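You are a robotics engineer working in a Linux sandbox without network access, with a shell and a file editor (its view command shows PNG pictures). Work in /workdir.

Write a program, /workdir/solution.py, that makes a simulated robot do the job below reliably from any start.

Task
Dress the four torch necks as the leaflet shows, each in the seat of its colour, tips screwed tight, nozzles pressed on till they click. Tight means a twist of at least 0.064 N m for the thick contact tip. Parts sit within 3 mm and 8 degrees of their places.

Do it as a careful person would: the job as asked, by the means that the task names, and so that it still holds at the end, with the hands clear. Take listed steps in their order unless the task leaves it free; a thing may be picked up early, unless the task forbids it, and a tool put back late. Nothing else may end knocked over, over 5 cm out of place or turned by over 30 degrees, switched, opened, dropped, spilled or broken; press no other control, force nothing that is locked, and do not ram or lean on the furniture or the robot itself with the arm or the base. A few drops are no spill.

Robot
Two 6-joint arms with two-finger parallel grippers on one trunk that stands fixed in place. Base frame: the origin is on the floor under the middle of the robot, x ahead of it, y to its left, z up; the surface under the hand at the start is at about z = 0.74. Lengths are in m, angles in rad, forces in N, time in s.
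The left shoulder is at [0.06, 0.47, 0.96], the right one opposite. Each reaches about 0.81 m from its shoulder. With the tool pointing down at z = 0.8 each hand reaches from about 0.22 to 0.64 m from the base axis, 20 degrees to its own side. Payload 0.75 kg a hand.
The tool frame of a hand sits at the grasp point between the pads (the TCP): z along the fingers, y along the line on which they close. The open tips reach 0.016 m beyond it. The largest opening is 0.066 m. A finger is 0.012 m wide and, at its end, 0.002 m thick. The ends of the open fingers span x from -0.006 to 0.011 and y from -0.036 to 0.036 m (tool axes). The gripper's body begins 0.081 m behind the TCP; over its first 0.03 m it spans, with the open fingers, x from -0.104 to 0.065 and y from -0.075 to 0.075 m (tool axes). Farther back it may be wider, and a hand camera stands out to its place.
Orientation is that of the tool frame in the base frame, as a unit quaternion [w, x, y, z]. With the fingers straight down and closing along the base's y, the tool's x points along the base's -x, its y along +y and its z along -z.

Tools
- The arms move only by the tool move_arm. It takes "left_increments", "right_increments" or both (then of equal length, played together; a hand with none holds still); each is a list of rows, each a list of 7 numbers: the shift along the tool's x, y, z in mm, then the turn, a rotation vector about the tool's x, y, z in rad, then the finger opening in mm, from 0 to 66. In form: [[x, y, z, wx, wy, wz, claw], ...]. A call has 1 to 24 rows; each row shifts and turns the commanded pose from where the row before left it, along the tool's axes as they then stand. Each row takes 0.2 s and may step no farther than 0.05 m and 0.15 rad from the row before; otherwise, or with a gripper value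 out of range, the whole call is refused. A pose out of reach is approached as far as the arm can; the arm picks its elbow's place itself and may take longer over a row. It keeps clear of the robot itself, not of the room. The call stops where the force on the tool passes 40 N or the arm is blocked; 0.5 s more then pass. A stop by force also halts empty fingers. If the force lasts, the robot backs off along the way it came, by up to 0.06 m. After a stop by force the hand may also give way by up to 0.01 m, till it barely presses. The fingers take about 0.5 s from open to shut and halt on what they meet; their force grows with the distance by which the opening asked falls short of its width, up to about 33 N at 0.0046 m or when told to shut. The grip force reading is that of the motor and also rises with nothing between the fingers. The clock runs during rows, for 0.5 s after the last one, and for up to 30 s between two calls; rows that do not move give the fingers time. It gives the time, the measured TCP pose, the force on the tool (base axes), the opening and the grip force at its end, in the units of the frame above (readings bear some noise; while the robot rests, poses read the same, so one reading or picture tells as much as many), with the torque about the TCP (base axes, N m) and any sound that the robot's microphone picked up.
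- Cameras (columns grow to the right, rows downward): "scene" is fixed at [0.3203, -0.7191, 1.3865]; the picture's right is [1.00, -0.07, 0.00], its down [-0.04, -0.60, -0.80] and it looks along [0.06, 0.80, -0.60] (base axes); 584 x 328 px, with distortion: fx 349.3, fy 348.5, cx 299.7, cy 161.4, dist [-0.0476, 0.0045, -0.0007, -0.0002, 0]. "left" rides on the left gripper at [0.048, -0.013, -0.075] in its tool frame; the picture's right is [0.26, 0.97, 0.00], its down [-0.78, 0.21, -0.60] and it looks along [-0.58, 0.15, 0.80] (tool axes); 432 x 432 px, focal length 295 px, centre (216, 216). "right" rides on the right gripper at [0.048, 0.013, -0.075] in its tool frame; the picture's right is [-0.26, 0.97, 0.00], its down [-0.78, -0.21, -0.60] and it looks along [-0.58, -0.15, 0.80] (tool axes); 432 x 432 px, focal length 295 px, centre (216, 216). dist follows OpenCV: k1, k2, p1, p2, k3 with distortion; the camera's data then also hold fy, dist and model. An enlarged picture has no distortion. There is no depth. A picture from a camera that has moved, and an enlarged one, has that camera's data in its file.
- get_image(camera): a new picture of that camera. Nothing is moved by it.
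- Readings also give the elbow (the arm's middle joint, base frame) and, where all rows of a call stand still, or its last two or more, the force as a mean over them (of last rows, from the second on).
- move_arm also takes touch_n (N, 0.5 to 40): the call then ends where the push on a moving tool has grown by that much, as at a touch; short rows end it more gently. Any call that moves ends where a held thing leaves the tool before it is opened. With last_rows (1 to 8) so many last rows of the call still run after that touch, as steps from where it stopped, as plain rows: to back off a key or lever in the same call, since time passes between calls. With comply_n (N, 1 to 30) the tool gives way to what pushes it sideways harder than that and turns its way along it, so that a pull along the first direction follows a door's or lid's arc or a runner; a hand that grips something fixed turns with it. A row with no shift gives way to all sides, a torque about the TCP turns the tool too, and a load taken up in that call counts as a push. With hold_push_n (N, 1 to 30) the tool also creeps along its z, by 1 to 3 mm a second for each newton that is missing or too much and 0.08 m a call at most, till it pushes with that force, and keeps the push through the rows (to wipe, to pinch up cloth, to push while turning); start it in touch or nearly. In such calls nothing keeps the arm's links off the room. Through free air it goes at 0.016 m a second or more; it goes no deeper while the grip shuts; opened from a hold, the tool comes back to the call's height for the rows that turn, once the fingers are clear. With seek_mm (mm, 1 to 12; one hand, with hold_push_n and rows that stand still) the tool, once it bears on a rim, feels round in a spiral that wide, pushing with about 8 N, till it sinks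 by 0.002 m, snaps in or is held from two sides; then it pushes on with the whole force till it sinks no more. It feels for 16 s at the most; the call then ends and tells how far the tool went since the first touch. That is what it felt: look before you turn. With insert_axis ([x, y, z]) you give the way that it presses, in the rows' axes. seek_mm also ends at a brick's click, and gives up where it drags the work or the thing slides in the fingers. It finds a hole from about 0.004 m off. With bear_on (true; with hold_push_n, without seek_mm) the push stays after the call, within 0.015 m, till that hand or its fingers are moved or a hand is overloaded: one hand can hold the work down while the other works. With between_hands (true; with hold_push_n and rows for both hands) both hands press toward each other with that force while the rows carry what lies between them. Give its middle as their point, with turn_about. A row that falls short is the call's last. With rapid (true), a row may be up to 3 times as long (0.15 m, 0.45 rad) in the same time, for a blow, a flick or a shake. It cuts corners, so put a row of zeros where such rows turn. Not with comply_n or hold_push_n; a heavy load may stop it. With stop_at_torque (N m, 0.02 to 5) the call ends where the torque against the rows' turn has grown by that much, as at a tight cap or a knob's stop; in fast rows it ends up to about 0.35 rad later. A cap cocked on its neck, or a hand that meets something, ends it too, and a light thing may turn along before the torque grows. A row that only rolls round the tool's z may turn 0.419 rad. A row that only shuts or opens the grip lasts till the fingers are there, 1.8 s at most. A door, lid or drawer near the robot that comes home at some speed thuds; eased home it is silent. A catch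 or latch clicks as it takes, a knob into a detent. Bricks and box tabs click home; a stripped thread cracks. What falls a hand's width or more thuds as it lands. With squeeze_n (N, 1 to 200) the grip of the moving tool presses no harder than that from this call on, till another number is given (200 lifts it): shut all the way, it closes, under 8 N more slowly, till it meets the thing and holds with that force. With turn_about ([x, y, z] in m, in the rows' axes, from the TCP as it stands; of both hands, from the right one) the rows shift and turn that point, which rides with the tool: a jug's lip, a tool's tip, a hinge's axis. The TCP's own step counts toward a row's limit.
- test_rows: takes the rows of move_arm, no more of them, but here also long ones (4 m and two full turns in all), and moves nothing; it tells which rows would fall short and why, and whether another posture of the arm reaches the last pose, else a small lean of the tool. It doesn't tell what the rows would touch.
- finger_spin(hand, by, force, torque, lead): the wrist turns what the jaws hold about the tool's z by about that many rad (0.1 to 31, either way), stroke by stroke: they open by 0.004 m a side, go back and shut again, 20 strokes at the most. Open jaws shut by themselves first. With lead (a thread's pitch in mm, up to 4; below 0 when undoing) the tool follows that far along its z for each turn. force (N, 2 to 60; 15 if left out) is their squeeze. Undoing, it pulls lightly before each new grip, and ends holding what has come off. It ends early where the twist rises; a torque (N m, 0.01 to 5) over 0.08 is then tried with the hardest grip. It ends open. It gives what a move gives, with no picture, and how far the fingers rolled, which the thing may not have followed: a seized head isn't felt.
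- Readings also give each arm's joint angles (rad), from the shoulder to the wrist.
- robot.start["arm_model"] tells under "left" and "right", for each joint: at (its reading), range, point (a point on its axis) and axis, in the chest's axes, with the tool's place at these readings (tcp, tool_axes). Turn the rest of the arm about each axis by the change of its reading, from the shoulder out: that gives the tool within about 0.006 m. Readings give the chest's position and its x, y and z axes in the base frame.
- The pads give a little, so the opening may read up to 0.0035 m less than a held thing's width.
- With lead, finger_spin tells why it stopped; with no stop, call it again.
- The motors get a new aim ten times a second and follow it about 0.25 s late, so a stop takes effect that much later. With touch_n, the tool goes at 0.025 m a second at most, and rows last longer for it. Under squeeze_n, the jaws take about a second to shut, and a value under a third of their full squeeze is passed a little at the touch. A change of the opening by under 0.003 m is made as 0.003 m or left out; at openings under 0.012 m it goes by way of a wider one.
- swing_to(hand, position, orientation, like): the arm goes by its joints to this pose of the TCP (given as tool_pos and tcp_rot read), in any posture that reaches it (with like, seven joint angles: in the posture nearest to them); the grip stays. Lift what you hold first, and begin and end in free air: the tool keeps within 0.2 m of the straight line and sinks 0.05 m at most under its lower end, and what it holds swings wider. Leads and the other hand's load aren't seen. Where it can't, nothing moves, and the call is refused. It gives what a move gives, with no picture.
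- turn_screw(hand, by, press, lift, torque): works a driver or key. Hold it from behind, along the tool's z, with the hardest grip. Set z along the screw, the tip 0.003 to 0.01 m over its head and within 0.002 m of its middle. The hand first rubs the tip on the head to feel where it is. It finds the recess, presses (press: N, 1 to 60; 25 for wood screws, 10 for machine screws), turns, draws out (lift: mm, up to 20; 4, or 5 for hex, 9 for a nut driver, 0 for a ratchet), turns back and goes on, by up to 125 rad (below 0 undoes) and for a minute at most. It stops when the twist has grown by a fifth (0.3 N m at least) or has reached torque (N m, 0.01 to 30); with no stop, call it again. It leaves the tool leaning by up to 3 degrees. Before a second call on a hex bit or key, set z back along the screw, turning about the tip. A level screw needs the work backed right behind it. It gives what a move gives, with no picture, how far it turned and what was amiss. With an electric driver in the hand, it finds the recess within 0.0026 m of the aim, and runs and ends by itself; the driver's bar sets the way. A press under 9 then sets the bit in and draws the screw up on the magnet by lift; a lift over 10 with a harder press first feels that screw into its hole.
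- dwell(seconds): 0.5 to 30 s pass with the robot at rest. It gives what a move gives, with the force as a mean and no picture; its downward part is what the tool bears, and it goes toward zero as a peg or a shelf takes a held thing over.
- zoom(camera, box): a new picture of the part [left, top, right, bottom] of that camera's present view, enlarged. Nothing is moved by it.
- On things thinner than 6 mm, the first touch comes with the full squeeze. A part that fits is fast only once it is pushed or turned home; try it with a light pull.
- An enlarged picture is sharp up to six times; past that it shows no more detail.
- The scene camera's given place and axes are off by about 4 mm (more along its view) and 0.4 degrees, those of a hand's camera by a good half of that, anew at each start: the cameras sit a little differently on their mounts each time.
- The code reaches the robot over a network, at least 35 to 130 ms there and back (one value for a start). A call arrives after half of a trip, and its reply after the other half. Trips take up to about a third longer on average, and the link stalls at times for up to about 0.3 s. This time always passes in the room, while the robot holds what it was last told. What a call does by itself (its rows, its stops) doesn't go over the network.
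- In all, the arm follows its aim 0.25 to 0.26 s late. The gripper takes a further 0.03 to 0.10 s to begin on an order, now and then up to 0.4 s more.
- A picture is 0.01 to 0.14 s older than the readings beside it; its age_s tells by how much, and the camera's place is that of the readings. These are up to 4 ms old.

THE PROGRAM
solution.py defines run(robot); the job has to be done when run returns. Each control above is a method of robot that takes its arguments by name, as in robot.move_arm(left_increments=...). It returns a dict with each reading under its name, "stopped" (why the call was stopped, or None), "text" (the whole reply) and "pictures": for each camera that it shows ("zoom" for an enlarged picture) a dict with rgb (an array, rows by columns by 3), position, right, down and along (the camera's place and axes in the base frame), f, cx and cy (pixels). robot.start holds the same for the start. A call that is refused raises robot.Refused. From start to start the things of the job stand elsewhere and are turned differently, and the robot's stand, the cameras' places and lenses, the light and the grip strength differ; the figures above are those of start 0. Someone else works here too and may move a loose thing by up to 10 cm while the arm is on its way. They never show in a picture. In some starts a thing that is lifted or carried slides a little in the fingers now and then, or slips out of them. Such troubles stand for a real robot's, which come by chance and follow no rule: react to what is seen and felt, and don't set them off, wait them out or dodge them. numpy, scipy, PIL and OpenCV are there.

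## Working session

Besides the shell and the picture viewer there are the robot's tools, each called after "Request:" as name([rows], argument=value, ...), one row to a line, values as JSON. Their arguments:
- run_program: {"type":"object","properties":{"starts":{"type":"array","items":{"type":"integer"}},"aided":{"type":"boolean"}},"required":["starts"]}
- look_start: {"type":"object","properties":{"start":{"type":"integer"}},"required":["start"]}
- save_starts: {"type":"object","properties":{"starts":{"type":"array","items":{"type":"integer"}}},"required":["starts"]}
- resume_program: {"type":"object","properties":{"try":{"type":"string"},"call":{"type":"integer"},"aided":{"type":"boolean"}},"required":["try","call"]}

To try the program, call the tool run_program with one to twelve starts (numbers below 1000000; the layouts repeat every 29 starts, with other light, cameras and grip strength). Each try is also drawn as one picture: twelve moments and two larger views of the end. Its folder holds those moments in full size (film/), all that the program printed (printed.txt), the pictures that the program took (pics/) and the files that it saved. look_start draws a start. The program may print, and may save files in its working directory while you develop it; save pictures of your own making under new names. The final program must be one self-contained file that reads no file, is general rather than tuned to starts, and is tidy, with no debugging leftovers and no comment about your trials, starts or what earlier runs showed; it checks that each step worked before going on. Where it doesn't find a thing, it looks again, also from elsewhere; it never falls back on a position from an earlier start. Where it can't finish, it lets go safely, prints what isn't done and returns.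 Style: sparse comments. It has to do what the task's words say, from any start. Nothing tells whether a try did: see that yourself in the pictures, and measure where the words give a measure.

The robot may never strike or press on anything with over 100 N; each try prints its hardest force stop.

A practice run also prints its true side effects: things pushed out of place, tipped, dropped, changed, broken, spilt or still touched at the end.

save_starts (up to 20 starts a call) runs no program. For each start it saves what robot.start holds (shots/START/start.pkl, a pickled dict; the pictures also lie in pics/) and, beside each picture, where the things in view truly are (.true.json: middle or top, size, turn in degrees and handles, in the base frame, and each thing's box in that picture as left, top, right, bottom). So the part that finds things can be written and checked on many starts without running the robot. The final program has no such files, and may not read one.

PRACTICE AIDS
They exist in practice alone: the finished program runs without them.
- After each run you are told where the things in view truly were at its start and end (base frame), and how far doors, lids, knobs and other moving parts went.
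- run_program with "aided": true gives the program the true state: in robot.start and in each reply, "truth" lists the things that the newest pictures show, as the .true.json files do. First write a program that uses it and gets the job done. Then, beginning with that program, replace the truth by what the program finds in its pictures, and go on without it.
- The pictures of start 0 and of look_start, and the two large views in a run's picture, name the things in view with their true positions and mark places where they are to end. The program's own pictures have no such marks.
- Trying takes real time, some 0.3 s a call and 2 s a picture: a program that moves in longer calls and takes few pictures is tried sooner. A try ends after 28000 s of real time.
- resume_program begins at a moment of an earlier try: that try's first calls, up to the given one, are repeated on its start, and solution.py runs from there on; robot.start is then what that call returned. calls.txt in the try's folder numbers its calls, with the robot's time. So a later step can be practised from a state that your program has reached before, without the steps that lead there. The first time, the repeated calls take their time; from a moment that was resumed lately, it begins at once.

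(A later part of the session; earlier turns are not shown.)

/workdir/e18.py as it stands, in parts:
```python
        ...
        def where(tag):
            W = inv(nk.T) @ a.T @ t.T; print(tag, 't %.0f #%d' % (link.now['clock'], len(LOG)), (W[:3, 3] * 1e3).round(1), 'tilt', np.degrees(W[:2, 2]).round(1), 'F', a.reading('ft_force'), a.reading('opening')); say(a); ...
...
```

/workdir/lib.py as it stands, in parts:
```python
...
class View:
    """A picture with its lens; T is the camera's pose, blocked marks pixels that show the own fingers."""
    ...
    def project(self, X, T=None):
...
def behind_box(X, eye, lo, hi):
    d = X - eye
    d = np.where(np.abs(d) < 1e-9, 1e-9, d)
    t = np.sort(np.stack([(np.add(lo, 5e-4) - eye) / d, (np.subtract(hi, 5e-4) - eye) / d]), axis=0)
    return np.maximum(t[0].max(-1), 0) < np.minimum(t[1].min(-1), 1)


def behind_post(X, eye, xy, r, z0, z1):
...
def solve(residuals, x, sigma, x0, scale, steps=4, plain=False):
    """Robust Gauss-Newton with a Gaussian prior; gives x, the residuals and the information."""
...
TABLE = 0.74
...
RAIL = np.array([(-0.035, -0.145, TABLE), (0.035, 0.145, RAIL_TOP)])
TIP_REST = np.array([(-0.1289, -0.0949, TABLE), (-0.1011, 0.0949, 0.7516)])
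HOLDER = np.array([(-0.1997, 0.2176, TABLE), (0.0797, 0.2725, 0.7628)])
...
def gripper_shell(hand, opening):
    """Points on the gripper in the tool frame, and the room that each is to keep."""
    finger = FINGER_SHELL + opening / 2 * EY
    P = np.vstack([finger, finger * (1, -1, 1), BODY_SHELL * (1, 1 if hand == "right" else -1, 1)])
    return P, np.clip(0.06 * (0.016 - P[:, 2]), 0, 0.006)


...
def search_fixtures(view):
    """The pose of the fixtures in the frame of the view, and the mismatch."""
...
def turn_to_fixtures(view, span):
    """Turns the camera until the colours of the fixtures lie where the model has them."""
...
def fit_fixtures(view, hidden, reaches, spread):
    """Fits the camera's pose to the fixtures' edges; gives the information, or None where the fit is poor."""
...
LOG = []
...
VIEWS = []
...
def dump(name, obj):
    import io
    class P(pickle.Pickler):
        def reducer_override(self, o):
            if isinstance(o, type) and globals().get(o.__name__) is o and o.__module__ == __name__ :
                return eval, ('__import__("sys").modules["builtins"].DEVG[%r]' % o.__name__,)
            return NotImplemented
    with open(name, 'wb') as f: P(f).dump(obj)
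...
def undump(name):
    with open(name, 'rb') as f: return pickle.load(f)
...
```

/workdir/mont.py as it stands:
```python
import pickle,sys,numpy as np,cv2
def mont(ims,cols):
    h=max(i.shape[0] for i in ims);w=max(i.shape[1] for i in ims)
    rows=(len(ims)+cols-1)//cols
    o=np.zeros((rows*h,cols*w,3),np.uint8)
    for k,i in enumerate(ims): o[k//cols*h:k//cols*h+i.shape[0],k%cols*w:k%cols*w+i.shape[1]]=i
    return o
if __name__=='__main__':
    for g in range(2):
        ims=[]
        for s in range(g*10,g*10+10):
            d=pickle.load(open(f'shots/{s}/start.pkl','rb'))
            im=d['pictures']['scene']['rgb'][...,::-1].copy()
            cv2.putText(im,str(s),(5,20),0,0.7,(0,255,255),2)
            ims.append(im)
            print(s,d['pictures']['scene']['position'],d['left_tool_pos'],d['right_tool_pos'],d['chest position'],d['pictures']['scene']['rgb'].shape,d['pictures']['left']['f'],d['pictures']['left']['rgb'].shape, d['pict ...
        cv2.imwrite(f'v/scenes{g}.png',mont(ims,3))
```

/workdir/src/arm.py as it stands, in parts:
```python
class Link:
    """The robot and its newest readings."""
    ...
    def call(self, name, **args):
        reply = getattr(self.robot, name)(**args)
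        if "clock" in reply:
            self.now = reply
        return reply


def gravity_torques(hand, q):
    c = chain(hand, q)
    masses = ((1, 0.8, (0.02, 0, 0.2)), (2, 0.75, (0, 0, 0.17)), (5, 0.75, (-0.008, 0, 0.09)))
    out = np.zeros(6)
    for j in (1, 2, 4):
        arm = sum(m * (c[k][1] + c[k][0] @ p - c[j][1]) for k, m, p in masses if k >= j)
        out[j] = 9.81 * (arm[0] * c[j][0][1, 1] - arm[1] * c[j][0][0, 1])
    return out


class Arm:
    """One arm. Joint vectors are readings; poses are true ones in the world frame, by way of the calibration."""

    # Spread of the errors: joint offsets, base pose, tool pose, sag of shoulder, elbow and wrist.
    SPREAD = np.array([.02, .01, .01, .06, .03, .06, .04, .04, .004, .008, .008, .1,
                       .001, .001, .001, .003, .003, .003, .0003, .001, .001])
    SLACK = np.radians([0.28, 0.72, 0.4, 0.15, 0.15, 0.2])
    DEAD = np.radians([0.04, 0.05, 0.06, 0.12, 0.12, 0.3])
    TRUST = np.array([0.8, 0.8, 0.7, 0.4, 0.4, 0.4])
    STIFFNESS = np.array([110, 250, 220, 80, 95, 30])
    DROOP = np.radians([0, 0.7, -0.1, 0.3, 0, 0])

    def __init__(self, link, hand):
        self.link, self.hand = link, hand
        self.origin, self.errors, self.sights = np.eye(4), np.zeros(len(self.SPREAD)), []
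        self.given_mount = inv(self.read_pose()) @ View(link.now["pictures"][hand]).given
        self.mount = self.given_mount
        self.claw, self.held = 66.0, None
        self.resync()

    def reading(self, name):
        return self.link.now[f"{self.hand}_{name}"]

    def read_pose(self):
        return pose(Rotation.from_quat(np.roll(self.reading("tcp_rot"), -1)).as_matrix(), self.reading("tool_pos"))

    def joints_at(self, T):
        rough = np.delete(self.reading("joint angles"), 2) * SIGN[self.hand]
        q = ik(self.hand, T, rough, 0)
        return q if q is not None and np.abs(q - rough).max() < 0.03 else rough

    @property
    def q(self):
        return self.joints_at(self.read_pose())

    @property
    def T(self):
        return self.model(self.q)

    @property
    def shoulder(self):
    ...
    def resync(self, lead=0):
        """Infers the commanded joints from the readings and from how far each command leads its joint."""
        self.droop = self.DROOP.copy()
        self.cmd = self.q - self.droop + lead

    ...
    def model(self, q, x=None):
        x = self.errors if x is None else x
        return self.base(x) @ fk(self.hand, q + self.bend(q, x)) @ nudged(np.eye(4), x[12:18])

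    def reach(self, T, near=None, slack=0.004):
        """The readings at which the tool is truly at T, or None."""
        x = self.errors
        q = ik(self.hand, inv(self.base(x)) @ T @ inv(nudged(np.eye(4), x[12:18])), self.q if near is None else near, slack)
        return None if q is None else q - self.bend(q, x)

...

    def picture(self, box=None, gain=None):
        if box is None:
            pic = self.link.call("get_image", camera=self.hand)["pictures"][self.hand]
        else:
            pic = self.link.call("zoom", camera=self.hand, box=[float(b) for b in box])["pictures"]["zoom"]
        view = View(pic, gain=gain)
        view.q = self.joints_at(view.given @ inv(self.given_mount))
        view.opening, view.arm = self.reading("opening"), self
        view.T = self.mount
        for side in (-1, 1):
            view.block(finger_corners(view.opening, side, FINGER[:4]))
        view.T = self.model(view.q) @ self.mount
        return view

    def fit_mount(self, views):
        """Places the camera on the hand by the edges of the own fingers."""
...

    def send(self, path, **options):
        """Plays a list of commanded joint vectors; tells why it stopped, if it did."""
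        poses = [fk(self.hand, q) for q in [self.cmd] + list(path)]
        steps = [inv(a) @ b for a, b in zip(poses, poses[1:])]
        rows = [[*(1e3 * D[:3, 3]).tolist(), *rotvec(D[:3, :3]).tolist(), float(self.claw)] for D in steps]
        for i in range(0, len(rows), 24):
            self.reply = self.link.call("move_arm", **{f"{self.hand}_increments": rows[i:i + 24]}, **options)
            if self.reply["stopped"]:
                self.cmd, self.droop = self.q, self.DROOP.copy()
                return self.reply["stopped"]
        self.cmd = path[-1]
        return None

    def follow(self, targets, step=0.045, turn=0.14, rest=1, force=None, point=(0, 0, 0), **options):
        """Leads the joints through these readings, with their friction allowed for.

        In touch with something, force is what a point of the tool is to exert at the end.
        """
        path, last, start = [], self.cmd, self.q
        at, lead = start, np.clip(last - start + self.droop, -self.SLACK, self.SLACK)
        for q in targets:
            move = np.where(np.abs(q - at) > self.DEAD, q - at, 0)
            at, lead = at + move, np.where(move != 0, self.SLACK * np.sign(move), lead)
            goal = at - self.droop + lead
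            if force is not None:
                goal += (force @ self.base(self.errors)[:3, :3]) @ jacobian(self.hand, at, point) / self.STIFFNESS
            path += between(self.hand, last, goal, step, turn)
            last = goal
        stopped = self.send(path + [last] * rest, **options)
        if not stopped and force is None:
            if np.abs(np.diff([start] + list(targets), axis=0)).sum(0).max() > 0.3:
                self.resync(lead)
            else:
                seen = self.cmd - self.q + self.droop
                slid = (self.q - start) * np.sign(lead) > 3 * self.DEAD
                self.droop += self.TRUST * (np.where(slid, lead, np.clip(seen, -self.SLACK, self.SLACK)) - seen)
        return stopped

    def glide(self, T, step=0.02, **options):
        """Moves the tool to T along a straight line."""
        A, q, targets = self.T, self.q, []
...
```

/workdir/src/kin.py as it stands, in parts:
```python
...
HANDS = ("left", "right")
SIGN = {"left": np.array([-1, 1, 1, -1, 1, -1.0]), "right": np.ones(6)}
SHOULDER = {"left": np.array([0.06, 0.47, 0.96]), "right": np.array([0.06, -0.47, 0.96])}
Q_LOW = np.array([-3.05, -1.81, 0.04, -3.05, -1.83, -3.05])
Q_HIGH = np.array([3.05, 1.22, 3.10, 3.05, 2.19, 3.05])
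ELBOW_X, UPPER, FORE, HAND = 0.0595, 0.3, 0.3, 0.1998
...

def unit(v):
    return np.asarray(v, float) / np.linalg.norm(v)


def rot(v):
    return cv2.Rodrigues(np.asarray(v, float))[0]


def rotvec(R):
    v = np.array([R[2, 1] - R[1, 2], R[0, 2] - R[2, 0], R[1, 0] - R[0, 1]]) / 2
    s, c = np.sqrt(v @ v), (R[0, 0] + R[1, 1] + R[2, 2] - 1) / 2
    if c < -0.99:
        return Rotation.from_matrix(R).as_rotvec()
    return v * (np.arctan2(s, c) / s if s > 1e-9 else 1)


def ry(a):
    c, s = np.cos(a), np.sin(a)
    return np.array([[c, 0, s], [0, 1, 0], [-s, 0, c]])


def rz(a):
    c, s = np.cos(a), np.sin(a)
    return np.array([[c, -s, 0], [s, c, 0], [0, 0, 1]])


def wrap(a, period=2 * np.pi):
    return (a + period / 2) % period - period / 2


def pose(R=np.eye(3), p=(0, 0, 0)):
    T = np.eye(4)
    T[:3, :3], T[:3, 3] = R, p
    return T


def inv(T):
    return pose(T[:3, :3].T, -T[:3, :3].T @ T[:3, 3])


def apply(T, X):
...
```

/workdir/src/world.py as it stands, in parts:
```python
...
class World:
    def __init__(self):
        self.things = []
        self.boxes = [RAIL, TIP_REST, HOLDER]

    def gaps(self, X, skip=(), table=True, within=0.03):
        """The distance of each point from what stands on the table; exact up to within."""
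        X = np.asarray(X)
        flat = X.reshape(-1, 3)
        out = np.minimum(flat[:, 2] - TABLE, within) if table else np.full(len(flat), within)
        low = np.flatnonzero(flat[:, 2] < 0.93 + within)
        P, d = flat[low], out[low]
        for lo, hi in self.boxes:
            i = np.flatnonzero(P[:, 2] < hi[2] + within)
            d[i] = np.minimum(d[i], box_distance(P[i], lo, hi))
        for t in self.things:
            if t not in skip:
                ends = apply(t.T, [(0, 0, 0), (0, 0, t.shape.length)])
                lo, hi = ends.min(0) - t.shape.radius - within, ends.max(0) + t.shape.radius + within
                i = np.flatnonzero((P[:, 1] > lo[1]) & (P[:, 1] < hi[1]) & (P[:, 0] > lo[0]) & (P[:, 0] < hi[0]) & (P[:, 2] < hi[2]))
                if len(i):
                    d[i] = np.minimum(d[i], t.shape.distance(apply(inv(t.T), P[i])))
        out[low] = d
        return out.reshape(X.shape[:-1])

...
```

```bash
cd /workdir; cp -r src src_old1; python - <<'EOF'
s=open('src/kin.py').read()
s=s[:s.index('def unit(v)')]+'''def unit(v):
    return np.asarray(v, float) / np.linalg.norm(v, axis=-1, keepdims=True)


def rot(v):
    return cv2.Rodrigues(np.asarray(v, float))[0]


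def turn(a, i, j):
    R = np.zeros(np.shape(a) + (3, 3))
    R[..., i, i] = R[..., j, j] = np.cos(a)
    R[..., j, i] = np.sin(a)
    R[..., i, j] = -R[..., j, i]
    R[..., 3 - i - j, 3 - i - j] = 1
    return R


def rx(a):
    return turn(a, 1, 2)


def ry(a):
    return turn(a, 2, 0)


def rz(a):
    return turn(a, 0, 1)


def rotvec(R):
    return Rotation.from_matrix(R).as_rotvec()


def wrap(a, period=2 * np.pi):
    return (a + period / 2) % period - period / 2


def pose(R=np.eye(3), p=(0, 0, 0)):
    T = np.zeros(np.broadcast_shapes(np.shape(R)[:-2], np.shape(p)[:-1]) + (4, 4))
    T[..., :3, :3], T[..., :3, 3], T[..., 3, 3] = R, p, 1
    return T


def inv(T):
    R = np.swapaxes(T[..., :3, :3], -1, -2)
    return pose(R, -(R @ T[..., :3, 3:])[..., 0])


def apply(T, X):
    X = np.asarray(X, float)
    p = T[..., :3, 3]
    return X @ np.swapaxes(T[..., :3, :3], -1, -2) + (p if X.ndim == 1 else p[..., None, :])


def shifted(T, d):
    return pose(T[..., :3, :3], T[..., :3, 3] + d)


def backed(T, d):
    return shifted(T, -d * T[..., :3, 2])


def nudged(T, x):
    """T turned about its own origin by x[3:] and shifted by x[:3], in the outer axes."""
    return pose(rot(x[3:6]) @ T[:3, :3], T[:3, 3] + x[:3])


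def offset(A, B):
    """The nudge that takes pose A to pose B."""
    R = B[..., :3, :3] @ np.swapaxes(A[..., :3, :3], -1, -2)
    return np.concatenate([B[..., :3, 3] - A[..., :3, 3], rotvec(R)], -1)


def chain(hand, q):
    """Elbow, wrist, the axes of the six joints and the tool's pose."""
    q = np.moveaxis(np.asarray(q, float), -1, 0)
    base = rz(q[0])
    elbow = SHOULDER[hand] + base @ ry(q[1]) @ (ELBOW_X, 0, UPPER)
    fore = base @ ry(q[1] + q[2])
    wrist = elbow + fore[..., 2] * FORE
    rolled = fore @ rz(q[3])
    R = rolled @ ry(q[4]) @ rz(q[5])
    axes = base[..., 2], base[..., 1], base[..., 1], fore[..., 2], rolled[..., 1], R[..., 2]
    return elbow, wrist, axes, pose(R, wrist + R[..., 2] * HAND)


def fk(hand, q):
    return chain(hand, q)[3]


def jacobian(hand, q, point=(0, 0, 0)):
    """How a point of the tool moves with each joint."""
    elbow, wrist, axes, T = chain(hand, q)
    return np.cross(axes, apply(T, point) - np.array([SHOULDER[hand]] * 2 + [elbow] + [wrist] * 3)).T


def gravity_torques(hand, q):
    elbow, wrist, axes, T = chain(hand, q)
    upper, fore, tool = elbow - SHOULDER[hand], wrist - elbow, T[..., :3, :3] @ (-0.008, 0, 0.09)
    moments = {4: 0.75 * tool, 2: 0.75 * tool + 1.175 * fore, 1: 0.75 * tool + 1.175 * fore + 2.03 * upper}
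    out = np.zeros(np.shape(q))
    for j, m in moments.items():
        out[..., j] = 9.81 * (m[..., 0] * axes[j][..., 1] - m[..., 1] * axes[j][..., 0])
    return out


def ik(hand, T, flip):
    """Joints for a tool pose, with the wrist bent one way (flip = 1) or the other (-1); NaN beyond the arm's length."""
    w = T[..., :3, 3] - T[..., :3, 2] * HAND - SHOULDER[hand]
    a, lean = np.hypot(ELBOW_X, UPPER), np.arctan2(ELBOW_X, UPPER)
    c = ((w ** 2).sum(-1) - a * a - FORE ** 2) / (2 * a * FORE)
    bend = np.arccos(np.where(np.abs(c) < 1, c, np.nan))
    q0, q2 = np.arctan2(w[..., 1], w[..., 0]), bend + lean
    q1 = np.arctan2(np.hypot(w[..., 0], w[..., 1]), w[..., 2]) - np.arctan2(FORE * np.sin(bend), a + FORE * np.cos(bend)) - lean
    W = ry(-q1 - q2) @ rz(-q0) @ T[..., :3, :3]
    return np.stack([q0, q1, q2, np.arctan2(flip * W[..., 1, 2], flip * W[..., 0, 2]), flip * np.arccos(np.clip(W[..., 2, 2], -1, 1)),
                     np.arctan2(flip * W[..., 2, 1], -flip * W[..., 2, 0])], -1)


def ease(q):
    """From 0 at a joint limit or a singular posture to 1 well away from them; -1 out of reach."""
    parts = [np.abs(q[..., 4]) / 0.5, (q[..., 2] - 0.42) / 0.45, np.minimum(q - Q_LOW, Q_HIGH - q).min(-1) / 0.4]
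    return np.nan_to_num(np.minimum(np.min(parts, 0), 1), nan=-1)


def aim(azimuth, tilt, roll=0.0):
    """Tool axes: fingers down, leaned by tilt toward the azimuth, then rolled about their own length."""
    return rz(azimuth) @ ry(np.pi - tilt) @ rz(roll)


def combinations(*values):
    return [g.ravel() for g in np.meshgrid(*values, indexing="ij")]
'''
open('src/kin.py','w').write(s)

s=open('src/arm.py').read()
s=s[:s.index('def gravity_torques')]+s[s.index('class Arm:'):]
a=s.index('    def joints_at'); b=s.index('    @property\n    def q(')
s=s[:a]+'''    def joints_at(self, T):
        rough = np.delete(self.reading("joint angles"), 2) * SIGN[self.hand]
        q = ik(self.hand, T, np.copysign(1, rough[4]))
        return q if np.abs(q - rough).max() < 0.03 else rough

'''+s[b:]
a=s.index('    def reach('); b=s.index('    def picture(')
s=s[:a]+'''    def reach(self, T, flip=None):
        """The readings at which the tool is truly at T. Without flip, the wrist stays as near as it can to where it is."""
        x = self.errors
        if flip is None:
            both = [self.reach(T, f) for f in (1, -1)]
            return both[int(np.abs(both[1] - self.q).sum() < np.abs(both[0] - self.q).sum())]
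        q = ik(self.hand, inv(self.base(x)) @ T @ inv(nudged(np.eye(4), x[12:18])), flip)
        return q - self.bend(q, x)

    def calibrate(self, q, camera, information):
        """Takes in a camera pose that was fitted to the fixtures and fits the arm's errors anew."""
        floor = np.diag([3e-4] * 3 + [1e-3] * 3) ** 2
        weight = np.linalg.cholesky(np.linalg.inv(np.linalg.inv(information + 1e-3 * np.eye(6)) + floor)).T
        self.sights.append((q, camera, weight))
        qs, cameras, weights = map(np.array, zip(*self.sights))

        def residuals(x):
            return (weights @ offset(cameras, self.model(qs, x) @ self.mount)[..., None]).ravel() / 2.5
        self.errors = solve(residuals, self.errors, self.SPREAD * 2.5, 0, 1, 4, len(qs) < 4)[0]

'''+s[b:]
a=s.index('    def send(')
s=s[:a]+'''    def send(self, path, **options):
        """Plays a list of commanded joint vectors; tells why it stopped, if it did."""
        poses = fk(self.hand, [self.cmd] + list(path))
        steps = inv(poses[:-1]) @ poses[1:]
        rows = np.column_stack([1e3 * steps[:, :3, 3], rotvec(steps[:, :3, :3]), np.full(len(steps), self.claw)]).tolist()
        for i in range(0, len(rows), 24):
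            reply = self.link.call("move_arm", **{f"{self.hand}_increments": rows[i:i + 24]}, **options)
            self.heard += [line for line in reply["text"].splitlines() if line.startswith("heard")]
            if reply["stopped"]:
                self.cmd, self.droop = self.q, self.DROOP.copy()
                return reply["stopped"]
        self.cmd = path[-1]
        return None

    def follow(self, targets, step=0.045, force=None, point=(0, 0, 0)):
        """Leads the joints through these readings, with their friction allowed for.

        In touch with something, force is what a point of the tool is to exert at the end.
        """
        path, last, start = [], self.cmd, self.q
        at = start
        for q in targets:
            move = np.where(np.abs(q - at) > self.DEAD, q - at, 0)
            at, lead = at + move, self.SLACK * np.sign(move)
            goal = at - self.droop + lead
            if force is not None:
                goal += (force @ self.base(self.errors)[:3, :3]) @ jacobian(self.hand, at, point) / self.STIFFNESS
            path += list(between(self.hand, last, goal, step, 0.14))
            last = goal
        stopped = self.send(path + [last])
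        if not stopped and force is None:
            seen = self.cmd - self.q + self.droop
            slid = (self.q - start) * np.sign(lead) > self.DEAD
            held = np.clip(seen, -self.SLACK, self.SLACK) - seen
            if np.abs(np.diff([start] + list(targets), axis=0)).sum(0).max() > 0.3:
                self.resync(lead)
            else:
                self.droop += np.where(slid, self.TRUST * (lead - seen), held)
        return stopped

    def glide(self, T, step=0.02, **options):
        """Moves the tool to T along a straight line."""
        A, targets = self.T, [self.q]
        d = offset(A, T)
        n = int(max(np.linalg.norm(d[:3]) / step, np.linalg.norm(d[3:]) / 0.12)) + 1
        for i in range(1, n + 1):
            both = [self.reach(nudged(A, d * i / n), flip) for flip in (1, -1)]
            targets.append(min(both, key=lambda q: np.abs(q - targets[-1]).sum()))
        if np.isnan(targets).any():
            return "out of reach"
        return self.follow(targets[1:], 1.5 * step, **options)

    def home_in(self, point, goal, within, weights=(1, 1, 1), tries=6):
        """Brings a point of the tool to goal, with as few joints moved as will do; gives the error left."""
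        for k in range(tries + 1):
            e = (goal - apply(self.T, point)) * weights
            if np.linalg.norm(e) < within or k == tries:
                return np.linalg.norm(e)
            J = self.base(self.errors)[:3, :3] @ jacobian(self.hand, self.q, point) * np.array(weights)[:, None]
            moves = [np.linalg.pinv(J * (*use, 0, 0, 0)) @ e for use in np.ndindex(2, 2, 2)][1:]
            move = min(moves, key=lambda m: ((J @ m - e) ** 2).sum() + (np.abs(m) > 1e-9).sum() * 1e-7)
            if self.follow([self.q + move]):
                return np.inf

    def grip(self, opening, squeeze=200):
        self.claw = float(np.clip(1e3 * opening, 0, 66))
        self.send([self.cmd] * 2, squeeze_n=squeeze)
        return self.reading("opening")


def between(hand, a, b, step, angle):
    """Joint vectors from a to b whose tool poses are at most a step and an angle apart."""
    n = 1
    while True:
        path = np.linspace(a, b, n + 1)
        poses = fk(hand, path)
        d = offset(poses[:-1], poses[1:])
        over = max(np.linalg.norm(d[:, :3], axis=1).max() / step, np.linalg.norm(d[:, 3:], axis=1).max() / angle)
        if over <= 1:
            return path[1:]
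        n = max(n + 1, int(n * over))
'''
s=s.replace("DEAD = np.radians([0.04, 0.05, 0.06, 0.12, 0.12, 0.3])","DEAD = np.radians([0.02, 0.03, 0.04, 0.12, 0.12, 0.3])").replace("TRUST = np.array([0.8, 0.8, 0.7, 0.4, 0.4, 0.4])","TRUST = np.array([0.7, 0.65, 0.6, 0.4, 0.4, 0.4])")
s=s.replace("self.claw, self.held = 66.0, None","self.claw, self.held, self.heard = 66.0, None, []")
open('src/arm.py','w').write(s)
EOF
grep -n "heard" -r runs/025_start0/printed.txt | head -2; cat > src/plan.py <<'EOF'


def room(world, arm, q, opening=None, held=None, skip=()):
    """How much more room than needed the arm, and what it holds, has at each joint vector."""
    T = arm.model(q)
    P, keep = gripper_shell(arm.hand, arm.claw / 1e3 if opening is None else opening)
    if held is not None:
        P, keep = np.vstack([P, apply(held.T, held.shape.shell)]), np.concatenate([keep, np.zeros(len(held.shape.shell))])
    elbow, wrist = (apply(arm.base(arm.errors), p) for p in chain(arm.hand, q)[:2])
    forearm = np.linspace(elbow, wrist, 7, axis=-2)
    return np.minimum((world.gaps(apply(T, P), skip) - keep).min(-1), world.gaps(forearm, skip, within=0.08).min(-1) - 0.05)


def clear_of_trunk(hand, q):
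    wrist, T = chain(hand, q)[1::2]
    P = np.concatenate([wrist[..., None, :], apply(T, [(-0.1, 0, -0.11), (0.06, 0, -0.08), (0, 0, 0)])], -2)
    return (P[..., 0] > 0.17).all(-1)


def route(world, arm, goal, margin=0.015):
    """Joint vectors that lead the arm clear of everything to goal, or None."""
    ends, up = np.array([arm.q, goal]), np.array([0, -1.0, 0, 0, 0, 0])
    tight = room(world, arm, ends, held=arm.held) - 0.001
    lifts, checked = (0, 0.1, 0.2, 0.35, 0.5), {}

    def clear(a, b):
        key = a.tobytes() + b.tobytes()
        if key not in checked:
            path = between(arm.hand, a, b, 0.012, 0.09)
            away = [np.abs(offset(fk(arm.hand, q), fk(arm.hand, path)) * (1, 1, 1, 0.1, 0.1, 0.1)).sum(1) for q in ends]
            need = np.minimum(margin, np.min(tight[:, None] + 0.2 * np.array(away), 0))
            checked[key] = all((room(world, arm, path[k::4], held=arm.held) >= need[k::4]).all() for k in range(min(4, len(path))))
        return checked[key]

    for a, b in sorted(zip(*combinations(lifts, lifts)), key=sum):
        stops = [ends[0]] + [ends[0] + a * up] * int(a > 0) + [goal + b * up] * int(b > 0) + [goal]
        if all(clear(p, q) for p, q in zip(stops, stops[1:])):
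            return stops[1:]
    return None


def viewpoints(arm, target, distances, slants):
    """Joint vectors from which the camera has the target ahead of the fingertips, and the slant of each view."""
    distance, slant, side, spin, flip = combinations(distances, slants, np.arange(0, 6.28, 0.4), np.arange(0, 6.28, 0.4), (1, -1))
    R = aim(side, slant, spin)
    q = arm.reach(pose(R @ rx(-0.25), target - distance[:, None] * R[..., 2]) @ inv(arm.mount), flip)
    ok = ease(q) > 0.4
    ok[ok] = clear_of_trunk(arm.hand, q[ok])
    return q[ok], slant[ok]
EOF
python - <<'EOF'
s=open('/workdir/src/world.py').read()
s=s.replace("""        self.boxes = [RAIL, TIP_REST, HOLDER]
""","""        self.boxes = [RAIL, TIP_REST, HOLDER]
        self.unknown = [np.array([(-0.18, 0.23, TABLE), (0.06, 0.26, 0.885)]), np.array([(0.09, -0.45, TABLE), (0.5, 0.6, 0.96)])]
""").replace("for lo, hi in self.boxes:\n            i =","for lo, hi in self.boxes + self.unknown:\n            i =").replace("flat[:, 2] < 0.93 + within","flat[:, 2] < 0.97 + within")
open('/workdir/src/world.py','w').write(s)
EOF
cat > e21.py <<'EOF'
def hidden0(X, eye):
    h = behind_box(X, eye, *RAIL)
    for x in (-0.165, -0.095, -0.025, 0.045):
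        h |= behind_post(X, eye, (x, 0.245), 0.015, 0.76, 0.88)
    return h

def hop(a, q):
    up = np.array([0, -1, 0, 0, 0, 0.]); q0 = a.q
    def lift(q):
        d = 0
        while fk(a.hand, q + d * up)[2, 3] < 0.97: d += 0.03
        return q + d * up
    s = a.follow([lift(q0), lift(q), q])
    if s: print('STOP', s)

def travel(w, a, q, margin=0.015):
    p = route(w, a, q, margin)
    if p is None: print('no route'); return False
    s = a.follow(p); e = np.abs(a.q - q).max()
    if s or e > 0.06: print('TRAVEL', s, np.degrees(q).round(), np.degrees(a.q).round(), [l for l in a.link.now['text'].split('\n') if 'row' in l][:2])
    return True

def run(robot):
    t0 = time.process_time()
    link = Link(robot); arms = [Arm(link, h) for h in HANDS]; w = World()
    for a, s in zip(arms, (1, -1)): a.park = a.reach(pose(aim(0, 0), (0.28, 0.47 * s, 1.05)), 1)
    hop(arms[1], arms[1].park)
    try:
      for a, s in zip(arms, (1, -1)):
        hop(a, a.reach(pose(aim(-0.5 * s, 0.0), (0.36, 0.1 * s, 1.06)), 1))
        v1 = a.picture(); a.grip(0.032); v2 = a.picture(); a.grip(0.066)
        m = a.fit_mount([v1, v2])
        v1.T = a.model(v1.q) @ a.mount
        F, c = search_fixtures(v1); print('mount %.2f found' % m, F[:3, 3], rotvec(F[:3, :3]), round(c, 2))
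        a.origin = inv(F); v1.T = a.origin @ v1.T; log = []
        def sight(v, span):
            T0 = v.T
            if span: turn_to_fixtures(v, span)
            H = fit_fixtures(v, hidden0, (10, 6, 4, 2, 2), [0.02] * 3 + [0.2] * 3); d = offset(T0, v.T)
            log.append('%s%d/%.2f:%.1f,%.2f' % ('' if H is not None else 'X', *getattr(v, 'quality', (0, 0)), 1e3 * np.linalg.norm(d[:3]), 57.3 * np.linalg.norm(d[3:])))
            if H is not None: a.calibrate(v.q, v.T, H)
        sight(v1, 0.1); done = [a.q]
        for k in range(11):
            early = k < 3
            qs, sl = viewpoints(a, np.array((-0.045, 0.02 * s, 0.76)), (0.26, 0.31) if early else (0.17, 0.22, 0.28), (0.2, 0.5) if early else (0.2, 0.5, 0.75, 0.95))
            if not len(qs): qs, sl = viewpoints(a, np.array((-0.045, 0.02 * s, 0.76)), (0.31, 0.36), (0.5, 0.75))
            wts = np.array([2, 2, 1.5, 0.7, 1.2, 0.5])
            nov = np.linalg.norm((qs[:, None] - np.array(done)) * wts, axis=2).min(1)
            score = np.minimum(nov, 1.0 if early else 1.8) - 0.15 * np.abs(qs - a.q).max(1) - 0.5 * np.maximum(np.abs(qs[:, 3]) - 1.8, 0)
            for i in np.argsort(-score)[:200]:
                if room(w, a, qs[i]) > (0.028 if early else 0.02) and fk(a.hand, qs[i])[2, 3] > 0.9 * early and travel(w, a, qs[i], 0.02):
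                    done.append(qs[i]); sight(a.picture(), 0.1 if early else 0.03); break
        print(*log); print('errors', (a.errors * 1e3).round(1), link.now['clock'])
        for tg in ((-0.15, 0.27), (0.12, 0.3), (-0.15, 0.02), (0.13, 0.02), (-0.15, -0.23), (0.13, -0.23)):
            X = np.array((*tg, TABLE)); base = apply(inv(a.origin), X)
            if base[1] * s < -0.06: continue
            qs, sl = viewpoints(a, X, (0.33,), (0.05, 0.25, 0.45, 0.65, 0.85))
            for i in np.argsort(sl + 0.1 * np.abs(qs - a.q).max(1))[:300]:
                if room(w, a, qs[i]) > 0.02 and travel(w, a, qs[i], 0.02):
                    v = a.picture(); v.tag = 'survey'; break
        travel(w, a, a.park)
      pic = link.call("get_image", camera="scene")["pictures"]["scene"]; v = View(pic); v.T = a.origin @ v.T; v.tag = 'scene'; v.hand = 's'; v.call = len(LOG); VIEWS.append(v)
      uv = v.project(np.array([(x, y, z) for x in (-0.28, 0.3) for y in (-0.36, 0.4) for z in (0.74, 0.85)])); lo, hi = np.maximum(uv.min(0), 0), np.minimum(uv.max(0), (584, 328))
      for k in range(2):
        box = [lo[0], lo[1] + (hi[1] - lo[1]) * 0.35 * k, hi[0], hi[1] - (hi[1] - lo[1]) * 0.35 * (1 - k)]
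        z = View(link.call("zoom", camera="scene", box=[float(b) for b in box])["pictures"]["zoom"], gain=v.gain); z.T = a.origin @ z.T; z.tag = 'scene'; z.hand = 's'; z.call = len(LOG); VIEWS.append(z)
      print('cpu', time.process_time() - t0, 'calls', len(LOG))
      dump('s0.pkl', dict(n=len(LOG), link=link, L=arms[0], R=arms[1], w=w))
    finally:
        dump('views.pkl', VIEWS)
EOF
./mk e21.py; cat > t20.py <<'EOF'
exec(open('off.py').read())
S=undump('runs/024_start0/s8.pkl'); a=S['L']; w=World()
q=a.q; print(q, a.reach(a.model(q)), a.reach(a.model(np.array([q,q])),np.array([1,-1])))
t=time.time(); qs,sl=viewpoints(a,np.array((-0.045,0.02,0.76)),(0.17,0.22,0.28),(0.2,0.5,0.75,0.95)); print(len(qs),time.time()-t)
t=time.time(); r=room(w,a,qs[:50]); print(r.shape,time.time()-t, room(w,a,qs[0]))
t=time.time(); print(route(w,a,qs[np.argmax(r)]),time.time()-t)
C=a.model(qs[0])@a.mount; print(apply(inv(C),(-0.045,0.02,0.76)))
EOF
python t20.py
```

```text
32:   >>  None | heard: snap
[-1.0551  1.0842  0.8809 -1.666  -1.3819  1.1114] [-1.0551  1.0842  0.8809 -1.666  -1.3819  1.1114] [[-1.0551  1.0842  0.8809  1.4756  1.4117 -2.0302]
 [-1.0551  1.0842  0.8809 -1.666  -1.3819  1.1114]]
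1894 0.01519012451171875
(50,) 0.011580705642700195 0.024
[array([-0.752 ,  0.6797,  1.3538, -0.2096,  0.7376, -1.9682])] 0.010761499404907227
[-0.     -0.0421  0.1647]
```

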